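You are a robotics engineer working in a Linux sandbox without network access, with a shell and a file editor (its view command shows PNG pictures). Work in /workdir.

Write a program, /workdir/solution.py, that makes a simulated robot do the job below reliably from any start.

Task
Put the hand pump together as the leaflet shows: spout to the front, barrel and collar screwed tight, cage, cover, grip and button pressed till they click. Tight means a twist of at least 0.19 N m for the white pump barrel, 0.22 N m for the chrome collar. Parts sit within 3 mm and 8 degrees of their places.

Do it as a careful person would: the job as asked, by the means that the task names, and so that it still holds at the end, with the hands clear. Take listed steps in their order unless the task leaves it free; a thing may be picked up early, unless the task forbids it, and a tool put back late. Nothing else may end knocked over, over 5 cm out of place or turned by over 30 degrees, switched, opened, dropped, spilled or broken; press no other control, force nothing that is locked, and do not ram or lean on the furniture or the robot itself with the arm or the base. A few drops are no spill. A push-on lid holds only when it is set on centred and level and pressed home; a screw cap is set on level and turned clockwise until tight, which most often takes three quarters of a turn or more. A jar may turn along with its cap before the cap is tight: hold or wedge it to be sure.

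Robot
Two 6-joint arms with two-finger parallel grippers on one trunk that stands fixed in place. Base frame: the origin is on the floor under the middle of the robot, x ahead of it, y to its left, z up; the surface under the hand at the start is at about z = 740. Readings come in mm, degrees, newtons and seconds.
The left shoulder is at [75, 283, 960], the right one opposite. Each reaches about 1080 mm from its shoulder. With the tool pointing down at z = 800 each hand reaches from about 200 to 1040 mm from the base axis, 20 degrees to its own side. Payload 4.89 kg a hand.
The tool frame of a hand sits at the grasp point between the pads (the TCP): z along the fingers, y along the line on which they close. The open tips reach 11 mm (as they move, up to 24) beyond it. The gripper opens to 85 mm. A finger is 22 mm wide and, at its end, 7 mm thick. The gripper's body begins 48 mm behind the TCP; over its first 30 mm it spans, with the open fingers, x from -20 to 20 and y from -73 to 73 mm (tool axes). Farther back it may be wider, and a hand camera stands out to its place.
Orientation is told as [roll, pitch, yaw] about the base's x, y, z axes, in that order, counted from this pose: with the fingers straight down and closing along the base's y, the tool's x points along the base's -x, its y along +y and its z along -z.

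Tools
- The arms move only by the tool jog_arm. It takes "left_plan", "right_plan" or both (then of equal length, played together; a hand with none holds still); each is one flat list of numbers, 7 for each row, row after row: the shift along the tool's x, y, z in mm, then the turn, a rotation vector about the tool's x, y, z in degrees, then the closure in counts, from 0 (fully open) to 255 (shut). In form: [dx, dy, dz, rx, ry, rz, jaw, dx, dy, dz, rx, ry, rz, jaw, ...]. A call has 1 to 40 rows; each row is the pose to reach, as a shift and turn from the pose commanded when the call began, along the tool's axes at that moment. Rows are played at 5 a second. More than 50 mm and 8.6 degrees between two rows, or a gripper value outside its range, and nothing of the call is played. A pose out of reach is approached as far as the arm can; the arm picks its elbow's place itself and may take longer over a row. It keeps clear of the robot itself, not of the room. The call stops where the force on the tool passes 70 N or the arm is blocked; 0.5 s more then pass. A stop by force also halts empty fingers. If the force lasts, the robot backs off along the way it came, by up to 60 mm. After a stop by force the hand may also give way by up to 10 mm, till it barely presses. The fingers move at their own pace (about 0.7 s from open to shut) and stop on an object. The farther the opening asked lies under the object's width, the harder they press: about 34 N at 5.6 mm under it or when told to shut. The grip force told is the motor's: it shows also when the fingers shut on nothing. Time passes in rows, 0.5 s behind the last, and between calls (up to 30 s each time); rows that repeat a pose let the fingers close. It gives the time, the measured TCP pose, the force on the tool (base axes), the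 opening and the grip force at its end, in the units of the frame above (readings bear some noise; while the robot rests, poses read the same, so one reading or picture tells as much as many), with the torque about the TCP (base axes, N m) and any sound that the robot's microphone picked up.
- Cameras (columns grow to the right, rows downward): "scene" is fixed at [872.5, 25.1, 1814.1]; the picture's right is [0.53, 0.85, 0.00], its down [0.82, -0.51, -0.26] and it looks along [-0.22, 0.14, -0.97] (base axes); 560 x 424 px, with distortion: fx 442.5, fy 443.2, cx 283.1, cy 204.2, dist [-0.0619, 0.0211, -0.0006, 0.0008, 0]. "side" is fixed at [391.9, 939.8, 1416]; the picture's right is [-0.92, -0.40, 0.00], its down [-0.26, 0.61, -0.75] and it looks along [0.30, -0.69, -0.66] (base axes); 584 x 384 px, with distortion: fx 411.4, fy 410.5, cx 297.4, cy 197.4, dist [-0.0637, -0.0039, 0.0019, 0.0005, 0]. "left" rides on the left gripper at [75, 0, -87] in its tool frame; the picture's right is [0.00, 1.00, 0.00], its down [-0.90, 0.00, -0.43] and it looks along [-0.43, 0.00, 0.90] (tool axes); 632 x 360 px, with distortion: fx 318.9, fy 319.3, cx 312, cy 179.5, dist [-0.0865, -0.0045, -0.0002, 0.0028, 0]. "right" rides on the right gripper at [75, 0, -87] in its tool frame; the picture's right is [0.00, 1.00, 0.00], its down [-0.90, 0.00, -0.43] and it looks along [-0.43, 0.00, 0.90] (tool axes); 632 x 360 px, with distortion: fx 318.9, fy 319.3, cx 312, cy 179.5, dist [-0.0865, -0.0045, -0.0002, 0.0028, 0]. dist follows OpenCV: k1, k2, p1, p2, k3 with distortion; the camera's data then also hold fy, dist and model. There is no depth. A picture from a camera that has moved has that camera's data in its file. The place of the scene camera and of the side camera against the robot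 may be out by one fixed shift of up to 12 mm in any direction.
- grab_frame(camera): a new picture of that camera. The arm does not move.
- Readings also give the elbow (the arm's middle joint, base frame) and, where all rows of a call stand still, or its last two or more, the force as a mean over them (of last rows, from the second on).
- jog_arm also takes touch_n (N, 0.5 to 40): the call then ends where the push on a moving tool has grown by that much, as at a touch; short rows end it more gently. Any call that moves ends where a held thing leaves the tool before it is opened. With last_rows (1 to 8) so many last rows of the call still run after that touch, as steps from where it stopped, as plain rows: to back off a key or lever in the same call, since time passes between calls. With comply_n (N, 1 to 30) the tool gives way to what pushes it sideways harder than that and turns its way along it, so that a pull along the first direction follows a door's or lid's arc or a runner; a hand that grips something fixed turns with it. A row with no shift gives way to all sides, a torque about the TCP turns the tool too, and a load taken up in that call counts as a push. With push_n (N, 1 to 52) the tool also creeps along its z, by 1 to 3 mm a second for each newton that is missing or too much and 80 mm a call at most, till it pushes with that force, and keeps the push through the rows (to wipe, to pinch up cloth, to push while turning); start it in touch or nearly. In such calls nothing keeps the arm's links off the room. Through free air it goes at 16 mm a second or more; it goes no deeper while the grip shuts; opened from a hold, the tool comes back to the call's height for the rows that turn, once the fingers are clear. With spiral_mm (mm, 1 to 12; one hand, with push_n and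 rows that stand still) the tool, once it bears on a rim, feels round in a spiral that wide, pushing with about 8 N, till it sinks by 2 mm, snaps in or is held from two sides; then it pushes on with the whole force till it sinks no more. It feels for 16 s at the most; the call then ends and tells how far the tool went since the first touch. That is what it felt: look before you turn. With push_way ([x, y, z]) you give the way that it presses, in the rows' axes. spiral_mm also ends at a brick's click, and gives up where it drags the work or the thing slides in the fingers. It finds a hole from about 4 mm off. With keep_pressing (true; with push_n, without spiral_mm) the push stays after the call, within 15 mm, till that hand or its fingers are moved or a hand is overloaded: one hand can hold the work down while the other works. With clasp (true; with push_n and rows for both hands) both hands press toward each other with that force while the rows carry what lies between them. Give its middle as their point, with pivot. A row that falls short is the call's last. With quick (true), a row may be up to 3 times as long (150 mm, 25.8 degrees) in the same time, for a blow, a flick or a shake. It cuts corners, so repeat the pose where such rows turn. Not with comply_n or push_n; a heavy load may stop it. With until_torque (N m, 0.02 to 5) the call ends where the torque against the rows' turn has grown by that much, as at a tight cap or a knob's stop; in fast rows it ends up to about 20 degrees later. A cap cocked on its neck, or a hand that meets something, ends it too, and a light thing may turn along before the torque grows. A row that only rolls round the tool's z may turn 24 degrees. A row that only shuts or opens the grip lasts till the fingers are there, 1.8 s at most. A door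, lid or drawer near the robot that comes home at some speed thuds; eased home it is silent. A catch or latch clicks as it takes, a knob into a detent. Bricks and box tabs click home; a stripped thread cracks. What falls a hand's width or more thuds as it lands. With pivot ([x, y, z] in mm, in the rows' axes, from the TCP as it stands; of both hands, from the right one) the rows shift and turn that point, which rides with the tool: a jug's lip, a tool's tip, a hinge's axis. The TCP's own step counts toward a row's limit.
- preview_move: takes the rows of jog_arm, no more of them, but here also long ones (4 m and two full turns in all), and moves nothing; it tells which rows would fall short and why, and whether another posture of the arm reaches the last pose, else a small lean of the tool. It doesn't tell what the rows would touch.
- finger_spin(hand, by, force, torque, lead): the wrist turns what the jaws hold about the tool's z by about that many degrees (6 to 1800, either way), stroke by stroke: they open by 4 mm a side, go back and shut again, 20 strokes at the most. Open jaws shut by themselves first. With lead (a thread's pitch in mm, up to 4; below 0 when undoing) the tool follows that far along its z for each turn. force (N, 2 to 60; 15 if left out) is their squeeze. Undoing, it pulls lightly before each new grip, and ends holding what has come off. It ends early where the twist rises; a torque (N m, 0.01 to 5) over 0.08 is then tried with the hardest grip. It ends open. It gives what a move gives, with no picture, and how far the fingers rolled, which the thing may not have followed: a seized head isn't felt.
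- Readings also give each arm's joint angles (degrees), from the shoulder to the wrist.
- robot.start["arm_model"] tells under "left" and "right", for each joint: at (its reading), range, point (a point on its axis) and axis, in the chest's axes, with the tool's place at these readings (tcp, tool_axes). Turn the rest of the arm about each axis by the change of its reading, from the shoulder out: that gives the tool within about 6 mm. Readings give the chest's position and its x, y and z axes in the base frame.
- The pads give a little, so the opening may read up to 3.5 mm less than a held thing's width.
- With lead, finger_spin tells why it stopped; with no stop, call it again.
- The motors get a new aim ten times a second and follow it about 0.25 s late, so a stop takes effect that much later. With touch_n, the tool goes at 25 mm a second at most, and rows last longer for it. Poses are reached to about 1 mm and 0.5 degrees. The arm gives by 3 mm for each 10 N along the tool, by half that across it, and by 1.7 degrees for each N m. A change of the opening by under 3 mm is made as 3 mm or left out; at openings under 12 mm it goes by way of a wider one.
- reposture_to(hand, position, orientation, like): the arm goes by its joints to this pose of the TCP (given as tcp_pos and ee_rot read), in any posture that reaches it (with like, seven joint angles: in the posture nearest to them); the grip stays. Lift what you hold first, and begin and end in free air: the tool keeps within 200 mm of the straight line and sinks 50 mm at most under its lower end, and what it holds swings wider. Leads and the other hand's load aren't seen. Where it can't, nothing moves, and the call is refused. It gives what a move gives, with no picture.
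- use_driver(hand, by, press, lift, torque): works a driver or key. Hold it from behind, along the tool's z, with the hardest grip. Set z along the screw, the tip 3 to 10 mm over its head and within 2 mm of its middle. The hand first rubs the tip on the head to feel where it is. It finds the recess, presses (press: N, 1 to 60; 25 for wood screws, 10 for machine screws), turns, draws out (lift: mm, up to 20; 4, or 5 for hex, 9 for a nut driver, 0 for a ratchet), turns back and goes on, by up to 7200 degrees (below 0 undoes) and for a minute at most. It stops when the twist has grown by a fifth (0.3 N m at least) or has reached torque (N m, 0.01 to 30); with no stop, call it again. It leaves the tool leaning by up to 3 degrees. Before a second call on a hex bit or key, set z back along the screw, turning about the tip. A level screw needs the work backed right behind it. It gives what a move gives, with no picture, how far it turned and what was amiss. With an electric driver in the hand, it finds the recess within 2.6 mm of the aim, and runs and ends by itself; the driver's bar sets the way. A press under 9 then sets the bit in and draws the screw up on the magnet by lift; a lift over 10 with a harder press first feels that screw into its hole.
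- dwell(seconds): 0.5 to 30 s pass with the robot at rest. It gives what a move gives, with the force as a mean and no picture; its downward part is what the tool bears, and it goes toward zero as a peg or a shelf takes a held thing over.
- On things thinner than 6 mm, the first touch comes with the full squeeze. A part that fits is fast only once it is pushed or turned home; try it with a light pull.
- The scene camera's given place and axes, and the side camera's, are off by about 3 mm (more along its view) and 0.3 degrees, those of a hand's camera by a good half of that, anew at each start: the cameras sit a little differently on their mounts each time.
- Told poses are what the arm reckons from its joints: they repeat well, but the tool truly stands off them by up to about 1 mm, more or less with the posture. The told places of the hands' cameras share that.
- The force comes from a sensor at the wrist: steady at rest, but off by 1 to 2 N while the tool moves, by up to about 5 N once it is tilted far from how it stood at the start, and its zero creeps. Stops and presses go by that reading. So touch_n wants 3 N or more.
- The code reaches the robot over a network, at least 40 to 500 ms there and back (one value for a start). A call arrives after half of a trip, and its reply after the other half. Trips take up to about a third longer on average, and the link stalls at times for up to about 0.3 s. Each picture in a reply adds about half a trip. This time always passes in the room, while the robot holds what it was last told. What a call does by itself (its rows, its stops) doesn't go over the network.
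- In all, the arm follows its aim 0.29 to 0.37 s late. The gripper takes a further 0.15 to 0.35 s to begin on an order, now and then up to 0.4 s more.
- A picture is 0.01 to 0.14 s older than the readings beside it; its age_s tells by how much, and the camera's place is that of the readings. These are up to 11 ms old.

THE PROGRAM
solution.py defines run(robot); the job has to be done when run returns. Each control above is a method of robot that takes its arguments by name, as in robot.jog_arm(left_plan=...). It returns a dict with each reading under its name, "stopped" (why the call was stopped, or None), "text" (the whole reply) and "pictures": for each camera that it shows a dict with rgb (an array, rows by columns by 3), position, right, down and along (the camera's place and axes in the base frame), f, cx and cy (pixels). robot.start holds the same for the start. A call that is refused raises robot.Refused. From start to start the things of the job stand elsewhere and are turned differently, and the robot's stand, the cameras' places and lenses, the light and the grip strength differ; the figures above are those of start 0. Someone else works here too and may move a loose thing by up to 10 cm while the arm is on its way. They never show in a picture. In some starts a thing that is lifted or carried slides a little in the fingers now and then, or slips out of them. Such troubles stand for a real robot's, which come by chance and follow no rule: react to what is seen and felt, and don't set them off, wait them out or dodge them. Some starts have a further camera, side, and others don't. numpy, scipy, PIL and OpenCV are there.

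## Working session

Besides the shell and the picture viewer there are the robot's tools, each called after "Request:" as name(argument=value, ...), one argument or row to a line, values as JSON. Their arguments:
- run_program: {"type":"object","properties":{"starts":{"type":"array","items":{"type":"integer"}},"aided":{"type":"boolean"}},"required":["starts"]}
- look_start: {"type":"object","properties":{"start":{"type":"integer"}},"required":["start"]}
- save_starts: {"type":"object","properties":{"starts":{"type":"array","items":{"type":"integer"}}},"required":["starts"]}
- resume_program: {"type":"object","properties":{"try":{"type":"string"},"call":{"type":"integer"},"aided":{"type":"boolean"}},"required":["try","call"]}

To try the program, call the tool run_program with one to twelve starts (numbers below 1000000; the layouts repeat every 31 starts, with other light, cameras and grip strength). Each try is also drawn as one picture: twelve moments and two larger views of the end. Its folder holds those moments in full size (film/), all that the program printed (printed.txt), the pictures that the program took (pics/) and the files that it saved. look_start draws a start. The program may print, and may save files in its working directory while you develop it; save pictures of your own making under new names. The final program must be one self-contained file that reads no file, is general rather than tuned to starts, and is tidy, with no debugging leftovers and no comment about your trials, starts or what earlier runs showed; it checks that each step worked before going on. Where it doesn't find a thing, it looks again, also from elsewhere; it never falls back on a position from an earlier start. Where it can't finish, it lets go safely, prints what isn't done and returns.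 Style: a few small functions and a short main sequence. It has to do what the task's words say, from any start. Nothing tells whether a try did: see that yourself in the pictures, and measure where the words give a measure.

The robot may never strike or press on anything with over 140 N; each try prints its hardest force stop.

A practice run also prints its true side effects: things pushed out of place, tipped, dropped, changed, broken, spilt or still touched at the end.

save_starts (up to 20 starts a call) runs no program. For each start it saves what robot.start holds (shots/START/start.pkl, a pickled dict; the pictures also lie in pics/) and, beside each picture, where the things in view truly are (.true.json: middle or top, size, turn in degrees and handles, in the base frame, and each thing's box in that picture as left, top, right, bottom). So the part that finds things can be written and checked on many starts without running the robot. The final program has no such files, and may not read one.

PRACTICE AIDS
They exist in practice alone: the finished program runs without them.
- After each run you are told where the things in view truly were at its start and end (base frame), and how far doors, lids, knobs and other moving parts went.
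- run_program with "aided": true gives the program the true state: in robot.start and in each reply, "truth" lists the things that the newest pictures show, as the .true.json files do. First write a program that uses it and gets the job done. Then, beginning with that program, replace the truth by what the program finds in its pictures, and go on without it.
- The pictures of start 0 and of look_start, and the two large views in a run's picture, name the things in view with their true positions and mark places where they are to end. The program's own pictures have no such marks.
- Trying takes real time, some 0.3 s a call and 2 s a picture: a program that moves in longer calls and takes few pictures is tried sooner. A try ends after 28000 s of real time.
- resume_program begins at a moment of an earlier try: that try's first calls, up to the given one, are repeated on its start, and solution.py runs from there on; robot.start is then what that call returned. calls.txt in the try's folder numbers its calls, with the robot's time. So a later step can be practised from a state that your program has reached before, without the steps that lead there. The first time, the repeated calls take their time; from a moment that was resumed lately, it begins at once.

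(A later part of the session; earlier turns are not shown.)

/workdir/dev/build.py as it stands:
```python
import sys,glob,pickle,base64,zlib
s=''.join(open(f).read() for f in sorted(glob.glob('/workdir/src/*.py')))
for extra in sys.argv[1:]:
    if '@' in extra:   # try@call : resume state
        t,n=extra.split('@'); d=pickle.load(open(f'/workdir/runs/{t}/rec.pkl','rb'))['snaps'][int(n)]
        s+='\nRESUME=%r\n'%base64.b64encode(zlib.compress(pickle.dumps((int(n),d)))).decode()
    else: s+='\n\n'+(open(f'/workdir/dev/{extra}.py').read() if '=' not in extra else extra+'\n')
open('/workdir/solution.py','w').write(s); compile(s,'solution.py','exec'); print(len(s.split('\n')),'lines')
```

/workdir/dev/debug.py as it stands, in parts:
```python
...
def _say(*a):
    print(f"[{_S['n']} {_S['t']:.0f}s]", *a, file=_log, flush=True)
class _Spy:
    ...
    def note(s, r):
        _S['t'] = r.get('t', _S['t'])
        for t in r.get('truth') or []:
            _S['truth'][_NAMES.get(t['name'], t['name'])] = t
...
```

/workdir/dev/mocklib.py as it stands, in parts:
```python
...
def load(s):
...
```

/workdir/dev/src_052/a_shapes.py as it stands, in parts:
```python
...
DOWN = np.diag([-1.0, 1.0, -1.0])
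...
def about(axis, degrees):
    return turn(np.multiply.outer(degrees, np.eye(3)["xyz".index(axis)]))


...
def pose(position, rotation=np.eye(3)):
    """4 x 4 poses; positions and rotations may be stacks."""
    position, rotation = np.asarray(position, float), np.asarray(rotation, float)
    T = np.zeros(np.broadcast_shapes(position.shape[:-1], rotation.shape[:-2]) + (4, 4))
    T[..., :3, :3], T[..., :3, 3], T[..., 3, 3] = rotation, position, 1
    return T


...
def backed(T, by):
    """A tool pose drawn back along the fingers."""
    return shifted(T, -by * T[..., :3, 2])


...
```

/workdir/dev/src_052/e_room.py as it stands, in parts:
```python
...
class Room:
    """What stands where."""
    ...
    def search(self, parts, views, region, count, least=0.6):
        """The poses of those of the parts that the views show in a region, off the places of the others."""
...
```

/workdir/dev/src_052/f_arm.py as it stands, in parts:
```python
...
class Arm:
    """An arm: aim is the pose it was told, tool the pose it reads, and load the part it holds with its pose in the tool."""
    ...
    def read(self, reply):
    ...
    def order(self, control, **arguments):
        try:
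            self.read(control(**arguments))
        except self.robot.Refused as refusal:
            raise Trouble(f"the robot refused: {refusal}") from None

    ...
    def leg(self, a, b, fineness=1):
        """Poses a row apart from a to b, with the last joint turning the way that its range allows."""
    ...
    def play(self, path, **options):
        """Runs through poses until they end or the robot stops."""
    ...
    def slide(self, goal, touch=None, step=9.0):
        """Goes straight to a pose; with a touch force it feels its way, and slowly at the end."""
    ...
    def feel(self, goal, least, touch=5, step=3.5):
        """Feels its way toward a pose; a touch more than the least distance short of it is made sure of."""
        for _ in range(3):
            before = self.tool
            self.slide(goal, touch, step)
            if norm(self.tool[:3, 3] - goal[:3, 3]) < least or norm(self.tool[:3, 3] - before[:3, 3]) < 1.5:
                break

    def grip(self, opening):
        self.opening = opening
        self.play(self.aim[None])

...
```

View /workdir/pics/a.png

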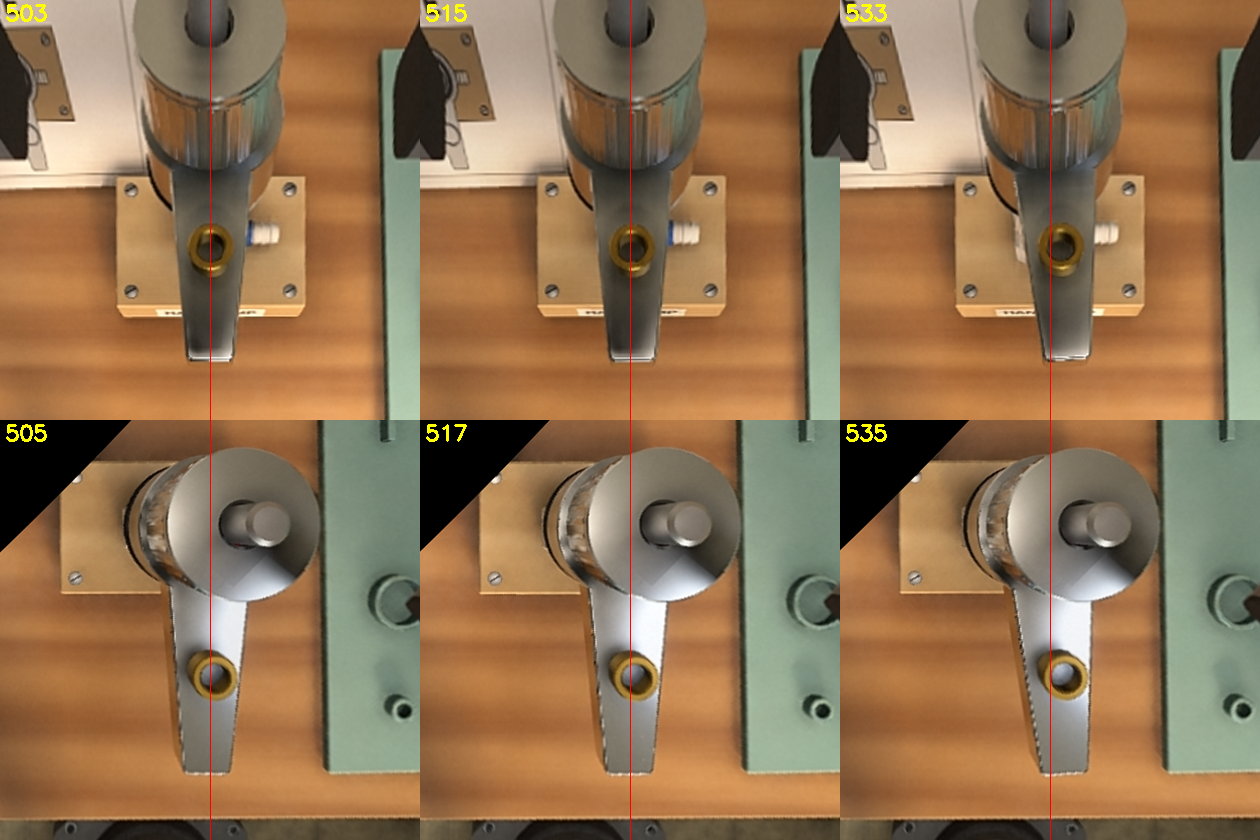

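```bash
cd /workdir; cat > dev/t_tight.py <<'E'
def run(robot):
    spy = _Spy(robot); room = Room()
    left, right = arms = [Arm(spy, side, room) for side in ("left", "right")]
    left.other, right.other = right, left
    def tell(what):
        for cam in ('left', 'scene'):
            r = robot.grab_frame(camera=cam); spy.note(r)
        T = _S['truth']; _say(what, {k: (T[k]['yaw'], T[k]['centre'][2]) for k in ('barrel', 'collar', 'spout', 'gasket') if k in T})
    start = left.tool
    tell('begin')
    left.order(spy.finger_spin, hand='left', by=720, force=30, torque=0.45, lead=2); tell('spun ' + left.stopped)
    left.aim, left.opening = left.tool, left.width
    left.slide(backed(left.aim, 40)); tell('out')
    grasp = pose(start[:3, 3], DOWN)
    left.opening = 65; left.play(left.leg(left.aim, backed(grasp, 50))); left.feel(grasp, 2, step=9); tell('round')
    left.grip(34); tell('gripped')
    for k in range(14):
        left.play((left.aim @ pose([0, 0, 0], about("z", 0.7)))[None]); tell('step')
    left.grip(65); tell('open')
E
python3 dev/build.py debug t_tight; grep -A14 "tighten collar" runs/044_start5/log.txt | cut -c1-210; grep -A22 "tighten barrel" runs/044_start5/log.txt | cut -c1-210
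```

```text
1881 lines
[378 1031s] tighten collar
[379 1036s]      . jog l 15  [743.8 229.9 952.3] [-0.1  0.   0. ] F [-0.8  0.1  1.1] w 64.7 0.0 tz 0.0 
[380 1039s]      . jog l 9 {'touch_n': 5} [744.  230.1 902.6] [-0.1  0.  -0.1] F [-0.9  0.4  0.4] w 64.7 0.1 tz 0.03 
[381 1058s]      . fin l 0 {'by': 720, 'force': 30, 'torque': 0.45, 'lead': 2} [744.3 229.7 902.4] [  0.    0.  -65.3] F [-0.5  0.2  1.3] w 69.7 0.0 tz 0.01 the twist at the wrist rose to the torque asked for f
[382 1059s]      . jog l 3  [744.3 229.7 942.4] [  0.    0.  -65.3] F [-0.7  0.2  0.6] w 69.7 0.2 tz 0.01 
[383 1062s]      . jog l 11  [744.5 229.6 951.8] [ 0.  -0.1 -0.2] F [-0.9  0.3  0.3] w 64.5 0.1 tz -0.01 
[384 1065s]      . jog l 9 {'touch_n': 5} [744.  229.6 902.4] [ 0.  -0.1 -0.2] F [-0.8 -0.2  1.1] w 64.5 0.0 tz 0.02 
[385 1067s]      . jog l 1  [744.  229.8 902.6] [ 0.  -0.1  0.3] F [-1.2  1.1  1.8] w 47.3 45.7 tz 0.0 
[386 1068s]      . jog l 1  [743.9 229.9 902.6] [ 0.  -0.1 -0.7] F [-0.9  0.6  1.1] w 46.8 45.9 tz 0.04 
[387 1069s]      . jog l 1  [743.9 229.9 902.6] [ 0.  -0.1 -1.2] F [-0.8  0.4  1.4] w 46.8 45.5 tz 0.03 
[388 1070s]      . jog l 1  [743.9 229.9 902.7] [ 0.  -0.1 -2. ] F [-0.6  0.   1.1] w 46.8 45.9 tz 0.08 
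[389 1071s]      . jog l 1  [743.9 229.9 902.7] [ 0.  -0.1 -2. ] F [-0.8 -0.2  1.2] w 46.8 45.6 tz 0.27 
[390 1072s]      . jog l 1  [743.9 229.9 902.7] [ 0.  -0.1 -2.8] F [-0.6 -0.1  0.8] w 46.8 45.6 tz 0.44 
[391 1074s]      . jog l 1  [743.9 229.9 902.7] [ 0.  -0.1 -3.3] F [-0.9  0.1  1. ] w 64.5 0.0 tz 0.01 
[392 1075s]      . jog l 3  [743.9 230.2 942.7] [ 0.  -0.1 -3.3] F [-0.5  0.1  0.3] w 64.5 0.1 tz 0.01 
[161 442s] tighten barrel
[162 443s]      . jog l 3  [744.3 230.4 924.1] [ 0.2  0.  -0.2] F [-0.1 -0.9  1. ] w 56.7 0.1 tz 0.0 
[163 446s]      . jog l 9 {'touch_n': 5} [743.9 229.6 874.5] [-0.2  0.1  0.1] F [-0.9 -0.2  1.6] w 56.7 0.0 tz -0.01 
[164 473s]      . fin l 0 {'by': 720, 'force': 30, 'torque': 0.45, 'lead': 2} [744.2 229.7 874.2] [  0.   -0.2 -57.1] F [-0.5  0.   1.4] w 58.8 0.1 tz -0.02 the twist at the wrist rose to the torque asked for f
[165 474s]      . jog l 3  [744.3 230.5 914.5] [  0.   -0.2 -57.1] F [-0.1 -0.4  0.7] w 58.8 0.1 tz -0.02 
[166 477s]      . jog l 10  [744.2 230.6 924.3] [-0.1 -0.1 -0.1] F [-0.5  0.   0.3] w 55.9 0.0 tz -0.01 
[167 480s]      . jog l 9 {'touch_n': 5} [743.8 230.8 874.5] [-0.1  0.  -0.2] F [-0.3  0.1  1.3] w 55.9 0.1 tz -0.01 
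[168 482s]      . jog l 1  [743.8 230.3 874.8] [-0.2 -0.1 -0.2] F [-0.2 -3.2  2.4] w 39.3 45.5 tz 0.01 
[169 483s]      . jog l 1  [743.8 230.3 874.8] [-0.2 -0.1 -0.2] F [ 0.  -1.5  1.6] w 39.3 46.2 tz 0.25 
[170 484s]      . jog l 1  [743.9 230.1 874.6] [-0.2 -0.1 -0.6] F [-0.3 -1.   1.8] w 39.3 46.1 tz 0.35 
[171 485s]      . jog l 1  [743.9 230.1 874.6] [-0.2 -0.1 -1.6] F [-0.8 -0.8  1.2] w 39.3 46.1 tz 0.35 
[172 486s]      . jog l 1  [743.9 230.2 874.6] [-0.2 -0.1 -1.6] F [-0.9 -0.8  1.2] w 39.3 46.2 tz 0.61 
[173 488s]      . jog l 1  [743.9 230.1 874.6] [-0.2  0.  -2.6] F [-0.4 -0.3  1.3] w 55.9 0.0 tz 0.0 
[174 489s]      . jog l 3  [743.6 229.9 914.2] [-0.2 -0.1 -2.6] F [-0.8 -0.6  0.6] w 56.4 0.0 tz -0.03 
[174 489s] ==== INSTALL gasket last jog_arm
[175 492s]      . jog l 8  [840.7 169.6 809.7] [ 0.3  0.2 14.6] F [-0.5  0.3  1.2] w 85.3 0.1 tz 0.0 
[177 496s]      . jog l 18  [840.9 169.6 810.2] [  0.1   0.  134.5] F [-0.3  0.6  1.3] w 85.3 0.1 tz -0.01 
[179 502s]      . jog l 24  [840.7 169.5 878.8] [  0.1   0.  -28. ] F [-1.  -0.1  0.1] w 85.3 0.1 tz -0.01 
[180 506s]      . jog l 13  [840.4 170.4 810. ] [  0.1   0.  -90.1] F [-0.7  0.2  1. ] w 85.3 0.0 tz 0.0 
[181 506s]   examine 0.72 gasket at [842.2 170.1 742. ] tilt 0.0 err [ 0.2  0.1 -0. ] true tilt 0
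[181 506s]   examine 0.72 gasket at [842.2 170.1 742. ] tilt 0.0 err [ 0.2  0.1 -0. ] true tilt 0
[181 506s] located gasket at [842.2 170.1 742. ] tilt 0.0 err [ 0.2  0.1 -0. ] true tilt 0
[181 506s] pick left gasket lean 20 tool tilt 20 [-10.5  22.   27. ]
```

Request:
resume_program(
  try="052_start2026",
  call=470,
  aided=true,
)

```text
start 2026: the program ran to its end; ended at 1227 s after 60 calls; force stops 0; side effects: none; picture: runs/053_start2026/film.png
truly, at the start (base frame, mm): blue valve ball middle [916.0, 128.0, 748.0], turned 121.0 degrees; black gasket middle [945.0, -159.0, 748.0], turned -103.0 degrees; chrome spout middle [719.0, 432.0, 758.0], turned -114.0 degrees; green outlet valve middle [728.0, -91.0, 757.0], turned 72.0 degrees; orange plunger middle [924.0, -79.0, 797.0], turned 174.0 degrees; grey guide bush middle [678.0, 121.0, 748.0], turned 109.0 degrees; red rod seal middle [967.0, 58.0, 742.0], turned -32.0 degrees; yellow ball cage middle [679.0, -114.0, 759.0], turned -90.0 degrees; white pump barrel middle [756.0, 268.0, 767.0], turned -132.0 degrees; chrome valve cover middle [766.0, -160.0, 759.0], turned 94.0 degrees; chrome collar middle [814.0, -38.0, 765.0], turned -90.0 degrees; black ribbed grip middle [650.0, 303.0, 750.0], turned -90.0 degrees; grey grip button middle [819.0, -118.0, 763.0], turned -90.0 degrees; hand pump leaflet middle [929.0, 369.0, 873.0], turned -89.0 degrees; small draining board middle [784.0, -113.0, 750.0], turned -90.0 degrees
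truly, at the end (base frame, mm): blue valve ball middle [794.0, 130.0, 809.0], turned 55.0 degrees; black gasket middle [794.0, 131.0, 837.0], turned -73.0 degrees; chrome spout middle [759.0, 129.0, 857.0], turned -90.0 degrees; green outlet valve middle [725.0, -90.0, 757.0], turned 72.0 degrees; orange plunger middle [794.0, 130.0, 871.0], turned -174.0 degrees; grey guide bush middle [794.0, 130.0, 881.0], turned 105.0 degrees; red rod seal middle [794.0, 131.0, 892.0], turned -41.0 degrees; yellow ball cage middle [794.0, 130.0, 811.0], turned -54.0 degrees; white pump barrel middle [794.0, 130.0, 835.0], turned 54.0 degrees; chrome valve cover middle [763.0, -158.0, 759.0], turned 94.0 degrees; chrome collar middle [794.0, 130.0, 884.0], turned -81.0 degrees; black ribbed grip middle [650.0, 303.0, 750.0], turned -90.0 degrees; grey grip button middle [816.0, -115.0, 763.0], turned -89.0 degrees; small draining board middle [781.0, -111.0, 750.0], turned -89.0 degrees; hand pump leaflet middle [932.0, 376.0, 873.0], turned -89.0 degrees
```

```bash
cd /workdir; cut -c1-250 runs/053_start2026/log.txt
```

```text
[0 1179s] begin {'barrel': (54.0, 835.0), 'collar': (32.0, 885.0), 'spout': (-90.0, 857.0), 'gasket': (-73.0, 837.0)}
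[1 1198s]      . fin l 0 {'by': 720, 'force': 30, 'torque': 0.45, 'lead': 2} [794.  130.1 901.8] [  0.    0.1 -79.8] F [ 0.3 -0.4 -0.7] w 70.7 0.1 tz -0.01 the twist at the wrist rose to the torque asked for fingers rolled: 109.0
[1 1198s] spun the twist at the wrist rose to the torque asked for {'barrel': (56.0, 835.0), 'collar': (-79.0, 884.0), 'spout': (-88.0, 857.0), 'gasket': (-71.0, 837.0)}
[2 1200s]      . jog l 3  [793.8 129.9 941.8] [  0.1   0.  -79.8] F [-0.3 -0.7 -0.6] w 70.7 0.1 tz 0.0 
[2 1200s] out {'barrel': (56.0, 835.0), 'collar': (-79.0, 884.0), 'spout': (-88.0, 857.0), 'gasket': (-71.0, 837.0)}
[3 1203s]      . jog l 11  [793.5 130.2 952. ] [0.1 0.1 0.3] F [ 0.1 -0.5 -1.1] w 64.8 0.1 tz 0.01 
[4 1206s]      . jog l 9 {'touch_n': 5} [793.5 130.  902.8] [0.1 0.  0.3] F [-0.6 -0.8  0.1] w 64.8 0.0 tz 0.02 
[4 1206s] round {'barrel': (56.0, 835.0), 'collar': (-79.0, 884.0), 'spout': (-88.0, 857.0), 'gasket': (-71.0, 837.0)}
[5 1208s]      . jog l 1  [793.5 129.9 902.9] [0.2 0.  0.3] F [-0.2 -1.1  0.3] w 47.2 39.5 tz 0.0 
[5 1208s] gripped {'barrel': (56.0, 835.0), 'collar': (-79.0, 884.0), 'spout': (-88.0, 857.0), 'gasket': (-71.0, 837.0)}
[6 1209s]      . jog l 1  [793.5 129.9 902.9] [ 0.2  0.  -0.5] F [-0.3 -0.4  2.1] w 47.2 39.9 tz 0.09 
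[6 1209s] step {'barrel': (56.0, 835.0), 'collar': (-79.0, 884.0), 'spout': (-88.0, 857.0), 'gasket': (-71.0, 837.0)}
[7 1210s]      . jog l 1  [793.6 129.9 902.9] [ 0.1  0.  -1. ] F [-0.5 -0.3  2.4] w 46.7 40.0 tz 0.08 
[7 1210s] step {'barrel': (56.0, 835.0), 'collar': (-79.0, 884.0), 'spout': (-88.0, 857.0), 'gasket': (-71.0, 837.0)}
[8 1212s]      . jog l 1  [793.6 129.9 902.9] [ 0.1 -0.1 -1.9] F [-0.3 -0.8  2.1] w 46.7 39.6 tz 0.08 
[8 1212s] step {'barrel': (56.0, 835.0), 'collar': (-79.0, 884.0), 'spout': (-88.0, 857.0), 'gasket': (-71.0, 837.0)}
[9 1213s]      . jog l 1  [793.6 129.9 902.9] [ 0.1  0.  -2.3] F [-0.1 -1.1  0.3] w 46.7 39.8 tz 0.26 
[9 1213s] step {'barrel': (56.0, 835.0), 'collar': (-79.0, 884.0), 'spout': (-88.0, 857.0), 'gasket': (-71.0, 837.0)}
[10 1214s]      . jog l 1  [793.6 129.9 902.9] [ 0.1 -0.1 -2.7] F [-0.4 -0.9  2.4] w 46.7 39.8 tz 0.37 
[10 1214s] step {'barrel': (56.0, 835.0), 'collar': (-80.0, 884.0), 'spout': (-88.0, 857.0), 'gasket': (-71.0, 837.0)}
[11 1215s]      . jog l 1  [793.6 129.9 902.9] [ 0.1 -0.1 -3.4] F [ 0.  -0.9  2.8] w 46.7 40.0 tz 0.37 
[11 1215s] step {'barrel': (55.0, 835.0), 'collar': (-80.0, 884.0), 'spout': (-89.0, 857.0), 'gasket': (-72.0, 837.0)}
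[12 1216s]      . jog l 1  [793.7 129.9 902.9] [ 0.1 -0.1 -4.1] F [ 0.1 -1.1  3. ] w 46.7 39.4 tz 0.36 
[12 1216s] step {'barrel': (55.0, 835.0), 'collar': (-81.0, 884.0), 'spout': (-90.0, 857.0), 'gasket': (-73.0, 837.0)}
[13 1218s]      . jog l 1  [793.7 129.9 902.9] [ 0.1 -0.1 -4.9] F [ 0.5 -0.5  2.5] w 46.4 40.0 tz 0.44 
[13 1218s] step {'barrel': (54.0, 835.0), 'collar': (-81.0, 884.0), 'spout': (-90.0, 857.0), 'gasket': (-73.0, 837.0)}
[14 1219s]      . jog l 1  [793.7 129.9 902.9] [ 0.1 -0.1 -5.2] F [ 0.4 -0.6  1.7] w 46.4 39.7 tz 0.51 
[14 1219s] step {'barrel': (54.0, 835.0), 'collar': (-81.0, 884.0), 'spout': (-90.0, 857.0), 'gasket': (-73.0, 837.0)}
[15 1220s]      . jog l 1  [793.7 129.9 902.9] [ 0.1 -0.1 -5.7] F [ 0.5 -1.1  0. ] w 46.4 39.7 tz 0.62 
[15 1220s] step {'barrel': (54.0, 835.0), 'collar': (-81.0, 884.0), 'spout': (-90.0, 857.0), 'gasket': (-73.0, 837.0)}
[16 1221s]      . jog l 1  [793.8 129.9 902.9] [ 0.1 -0.2 -6.4] F [ 0.6 -1.7 -0.2] w 46.4 39.4 tz 0.78 
[16 1221s] step {'barrel': (54.0, 835.0), 'collar': (-81.0, 884.0), 'spout': (-90.0, 857.0), 'gasket': (-73.0, 837.0)}
[17 1222s]      . jog l 1  [793.8 129.9 902.9] [ 0.1 -0.2 -6.9] F [ 0.7 -1.9 -0.7] w 46.4 39.9 tz 0.9 
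[17 1222s] step {'barrel': (54.0, 835.0), 'collar': (-81.0, 884.0), 'spout': (-90.0, 857.0), 'gasket': (-73.0, 837.0)}
[18 1224s]      . jog l 1  [793.7 129.9 902.9] [ 0.1 -0.2 -7.3] F [ 3.1 -2.9 -0.7] w 46.4 39.5 tz 0.93 
[18 1224s] step {'barrel': (54.0, 835.0), 'collar': (-81.0, 884.0), 'spout': (-90.0, 857.0), 'gasket': (-73.0, 837.0)}
[19 1225s]      . jog l 1  [793.7 129.9 902.9] [ 0.  -0.2 -7.7] F [ 0.6 -1.9 -0.8] w 46.4 40.4 tz 1.08 
[19 1225s] step {'barrel': (54.0, 835.0), 'collar': (-82.0, 884.0), 'spout': (-90.0, 857.0), 'gasket': (-73.0, 837.0)}
[20 1226s]      . jog l 1  [793.7 129.9 902.9] [ 0.  -0.2 -9.8] F [ 0.3 -0.8 -0.5] w 64.5 0.1 tz 0.01 
[20 1226s] open {'barrel': (54.0, 835.0), 'collar': (-81.0, 884.0), 'spout': (-90.0, 857.0), 'gasket': (-73.0, 837.0)}
```

```bash
cd /workdir; python3 - <<'E'
import glob,re
for f in sorted(glob.glob('runs/04[0-9]_*/log.txt')):
    L=open(f).read().split('\n')
    for i,l in enumerate(L):
        m=re.search(r'tighten (barrel|collar)',l)
        if m:
            tz=[]
            for k in L[i+1:]:
                if '     .' not in k: break
                w=re.search(r' w (\S+) (\S+) tz (\S+)',k)
                if float(w[2])>20: tz.append(w[3])
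            print(f.split('/')[1],m[1],' '.join(tz))
E
```

```text
Traceback (most recent call last):
  File "<stdin>", line 11, in <module>
TypeError: 'NoneType' object is not subscriptable
```

```bash
cd /workdir; python3 - <<'E'
import glob,re
for f in sorted(glob.glob('runs/04[0-9]_*/log.txt')):
    L=open(f).read().split('\n')
    for i,l in enumerate(L):
        m=re.search(r'tighten (barrel|collar)',l)
        if m:
            tz=[]
            for k in L[i+1:]:
                if '     .' not in k: break
                w=re.search(r' w (\S+) (\S+) tz (\S+)',k)
                if w and float(w[2])>20: tz.append(w[3])
            if tz: print(f.split('/')[1][4:],m[1],' '.join(tz))
E
```

```text
start10 barrel 0.01 0.28 0.58
start10 collar 0.0 0.4
start107 barrel 0.0 0.36 0.49
start107 collar -0.02 0.26 0.53
start14 barrel 0.01 0.25 0.36 0.58
start14 collar 0.0 0.24 0.77
start23 barrel 0.02 0.26 0.25 0.26 0.3 0.6
start23 collar 0.03 0.27 0.35 0.69
start24 barrel 0.03 0.29 0.52
start24 collar 0.03 0.28 0.52
start25 barrel 0.0 0.26 0.34 0.35 0.51
start25 collar -0.04 0.18 0.16 0.04 0.02 0.01 0.0 0.23 0.35
start5 barrel 0.01 0.25 0.35 0.35 0.61
start5 collar 0.0 0.04 0.03 0.08 0.27 0.44
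start6 barrel 0.02 0.26 0.36 0.37 0.36 0.49
start6 collar 0.02 0.29 0.37
```

```bash
cd /workdir; tail -n +137 runs/052_start2024/calls.txt | awk '{printf "%s:%s:%s ", $1,$2,substr($4,1,3)}'; echo; python3 - <<'E'
import sys,glob,os,json; sys.path[:0]=['dev']
for f in sorted(glob.glob('runs/052_start2024/pics/*.json'))[48:]:
    c=json.load(open(f)); print(os.path.basename(f)[:-5],[round(x) for x in c['position']],end='; ')
E
cat dev/mocklib.py
```

```text
137:295.0:jog 138:298.4:jog 139:298.4:gra 140:300.5:jog 141:300.6:gra 142:302.6:jog 143:302.6:gra 144:304.7:jog 145:304.7:gra 146:308.4:jog 147:310.5:jog 148:310.6:gra 149:312.6:jog 150:312.7:gra 151:314.7:jog 152:314.8:gra 153:316.8:jog 154:316.9:gra 155:318.9:jog 156:318.9:gra 157:321.0:jog 158:321.0:gra 159:337.9:jog 160:341.4:jog 161:341.5:gra 162:343.5:jog 163:343.6:gra 164:345.6:jog 165:345.7:gra 166:347.7:jog 167:347.7:gra 168:351.6:jog 169:353.9:jog 170:354.0:gra 171:356.0:jog 172:356.1:gra 173:358.1:jog 174:358.2:gra 175:360.2:jog 176:360.3:gra 177:362.3:jog 178:362.4:gra 179:364.4:jog 180:364.5:gra 181:379.9:jog 182:383.0:jog 183:383.1:gra 184:385.1:jog 185:385.2:gra 186:387.2:jog 187:387.3:gra 188:389.3:jog 189:389.4:gra 190:393.0:jog 191:395.3:jog 192:395.4:gra 193:397.4:jog 194:397.6:gra 195:399.6:jog 196:399.7:gra 197:401.7:jog 198:401.8:gra 199:403.8:jog 200:403.9:gra 201:405.9:jog 202:405.9:gra 203:421.6:jog 204:425.1:jog 205:425.2:gra 206:427.2:jog 207:427.2:gra 208:429.2:jog 209:429.3:gra 210:431.4:jog 211:431.4:gra 212:435.2:jog 213:437.4:jog 214:437.5:gra 215:439.5:jog 216:439.6:gra 217:441.6:jog 218:441.7:gra 219:443.7:jog 220:443.7:gra 221:445.8:jog 222:445.8:gra 223:447.8:jog 224:447.9:gra 225:464.6:jog 226:464.7:gra 227:469.1:jog 228:469.2:gra 229:474.3:jog 230:477.5:jog 231:477.5:gra 232:483.3:jog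 233:483.3:gra 234:486.8:jog 235:486.8:gra 236:491.7:jog 237:491.7:gra 238:497.1:jog 239:500.4:jog 240:500.5:gra 241:502.5:jog 242:502.6:gra 243:504.6:jog 244:504.7:gra 245:506.7:jog 246:506.7:gra 247:510.4:jog 248:512.5:jog 249:512.6:gra 250:514.6:jog 251:514.7:gra 252:516.7:jog 253:516.8:gra 254:518.8:jog 255:518.9:gra 256:520.9:jog 257:521.0:gra 258:523.0:jog 259:523.0:gra 260:540.1:jog 261:541.5:jog 
168_right [689, -100, 1079]; 170_right [688, -260, 1080]; 172_right [759, -259, 1061]; 174_right [758, -99, 1059]; 177_left [688, 560, 1080]; 180_left [688, 400, 1081]; 182_left [688, 240, 1080]; 184_left [689, 80, 1080]; 186_left [724, 81, 1128]; 188_left [724, 240, 1127]; 192_right [688, -39, 1081]; 194_right [689, -199, 1080]; 196_right [758, -199, 1061]; 198_right [759, -39, 1060]; 201_left [688, 620, 1080]; 204_left [688, 460, 1081]; 206_left [690, 301, 1081]; 208_left [690, 141, 1081]; 210_left [724, 140, 1128]; 212_left [724, 300, 1127]; 216_right [689, -150, 1080]; 218_right [689, -310, 1081]; 220_right [758, -310, 1061]; 222_right [759, -150, 1061]; 225_left [689, 510, 1080]; 227_left [689, 351, 1081]; 229_left [688, 190, 1081]; 232_left [688, 30, 1081]; 234_left [724, 30, 1129]; 236_left [724, 191, 1127]; 240_right [689, -69, 1080]; 242_right [689, -230, 1081]; 244_right [758, -229, 1061]; 246_right [759, -69, 1061]; 249_left [690, 590, 1080]; 251_left [689, 430, 1081]; 253_left [689, 270, 1081]; 255_left [688, 110, 1080]; 257_left [724, 110, 1128]; 260_left [724, 270, 1128]; 262_left [759, 48, 950]; 264_left [884, 82, 950]; 268_left [850, -44, 949]; 270_left [850, -44, 1050]; 272_left [675, 36, 1010]; 274_left [850, 101, 1049]; 278_right [689, -124, 1081]; 280_right [690, -284, 1082]; 282_right [759, -284, 1061]; 284_right [759, -124, 1061]; 287_left [689, 535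, 1079]; 289_left [688, 375, 1080]; 291_left [689, 215, 1080]; 293_left [690, 55, 1081]; 295_left [724, 56, 1128]; 297_left [724, 216, 1127]; import sys,glob,pickle,time,traceback; sys.path[:0]=['/workdir/dev']
exec(''.join(open(f).read() for f in sorted(glob.glob('/workdir/src/[a-y]_*.py'))))
np.set_printoptions(precision=1,suppress=True,linewidth=170)
class Mock:
    class Refused(Exception): pass
    def __init__(s,start):
        s.start=start; s.t=0; s.T={}; s.w={'left':85.3,'right':85.3}; s.hold={'left':0,'right':0}
        for k in s.w: s.T[k]=pose(start[k+'_tcp_pos'],Rotation.from_euler('xyz',start[k+'_ee_rot'],degrees=True).as_matrix()@DOWN)
    def reply(s,stopped=None):
        r=dict(stopped=stopped,text='',t=s.t)
        for k in s.w:
            r[k+'_tcp_pos']=s.T[k][:3,3]; r[k+'_ee_rot']=Rotation.from_matrix(s.T[k][:3,:3]@DOWN).as_euler('xyz',degrees=True); r[k+'_grip_width']=max(s.w[k],s.hold[k]); r[k+'_contact_force']=[0,0,0]; r[k+'_ft_torque']=[0,0,0]; r[k+'_grasp_force']=20*(s.hold[k]>0)
        return r
    def jog_arm(s,left_plan=None,right_plan=None,**kw):
        k='left' if left_plan else 'right'; rows=np.reshape(left_plan or right_plan,(-1,7)); d=np.diff(np.vstack([np.zeros(7),rows]),axis=0)
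        assert len(rows)<=40 and norm(d[:,:3]).max()<=50 and norm(d[:,3:6]).max()<=8.6,(rows,)
        P=s.T[k]@pose(rows[:,:3],turn(rows[:,3:6])); a=s.arms[k]
        if a.reach(P).min()<-3 or abs(a.spin(P)).max()>174: print('   UNREACH',k,a.reach(P).min(),abs(a.spin(P)).max())
        s.T[k]=P[-1]; s.w[k]=85.3-.335*rows[-1,6]; s.t+=.2*len(rows)+.8
        if s.w[k]>s.hold[k]: s.hold[k]=0
        return s.reply()
    def finger_spin(s,hand,**kw):
        s.t+=80; s.w[hand]=s.hold[hand]+8; s.hold[hand]=0; return s.reply('rose to the torque')
def load(s):
    d=pickle.load(open(f'/workdir/dev/rooms/full{s}.pkl','rb')); room=Room()
    room.base,room.leaflet,room.table,room.tops=d['base'],d['leaflet'],d['table'],d['tops']
    room.fixtures=[(Shape(*[Tube(*b) if isinstance(b,tuple) else Hull(b) for b in bs]),U) for bs,U in d['fixtures']]
    for p in PARTS:
        t=d['truth'][p.name]; U=d['parts'].get(p.name,np.eye(4)); tl=t['tilt']*(p is not BALL)
        az=np.degrees(np.arctan2(U[1,2],U[0,2]))
        R=about('z',np.degrees(np.arctan2(U[1,0],U[0,0]))) if tl<3 else about('z',az)@about('y',float(tl))
        room.parts[p]=rested2(room,p,pose(np.array(t['centre'])-R@p.shape.middle,R))
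    return room
def rested2(room,p,T):
    low=T[2,3]-foot_drop(p.shape,T[:3,:3]); gap=(low-TABLE+4)%8-4
    if abs(gap)<1.6 or low<TABLE: T=shifted(T,-gap*UP)
    return T
def locate(arms,part):
    room=arms[0].room; look_at(arms,part,70); return []
Arm.look=lambda s:None
def vantage(arm,point,part,views=(),back=70,_v=vantage):
    class V: pass
    vs=[]
    if views: v=V(); v.frame=arm.tool@CAMERA; vs=[v]
    return _v(arm,point,part,vs,back)
check_hold=lambda arm:None
_pick=pick; LOGS=[]
def pick(arm,part,grasp,there,views):
    T=arm.room.parts[part]; arm.travel(backed(T@grasp,HOVER),opening_for(part)); arm.robot.hold[arm.side]=0
    g=arm.grip
    def grip(o): arm.robot.hold[arm.side]=part.width-4*(part is SEAL); g(o)
    arm.grip=grip
    try: _pick(arm,part,grasp,there,[])
    finally: del arm.grip
    LOGS.append(f"{arm.side[0]}{180-tilt(T@grasp):.0f}/{180-tilt(grasp):.0f}")
_sd=set_down
def set_down(arm,place):
    part=arm.load[0]; _sd(arm,place); arm.room.parts[part]=place
def push_home(arm,part,_p=push_home):
    arm.clicked=True; _p(arm,part); arm.room.parts[part]=arm.room.home(part)
sight_spout=lambda arms:0
def setup(s):
    room=load(s); robot=Mock(pickle.load(open(f'/workdir/shots/{s}/start.pkl','rb')))
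    left,right=arms=[Arm(robot,k,room) for k in ('left','right')]; left.other,right.other=right,left; robot.arms=dict(left=left,right=right)
    return room,robot,arms
```

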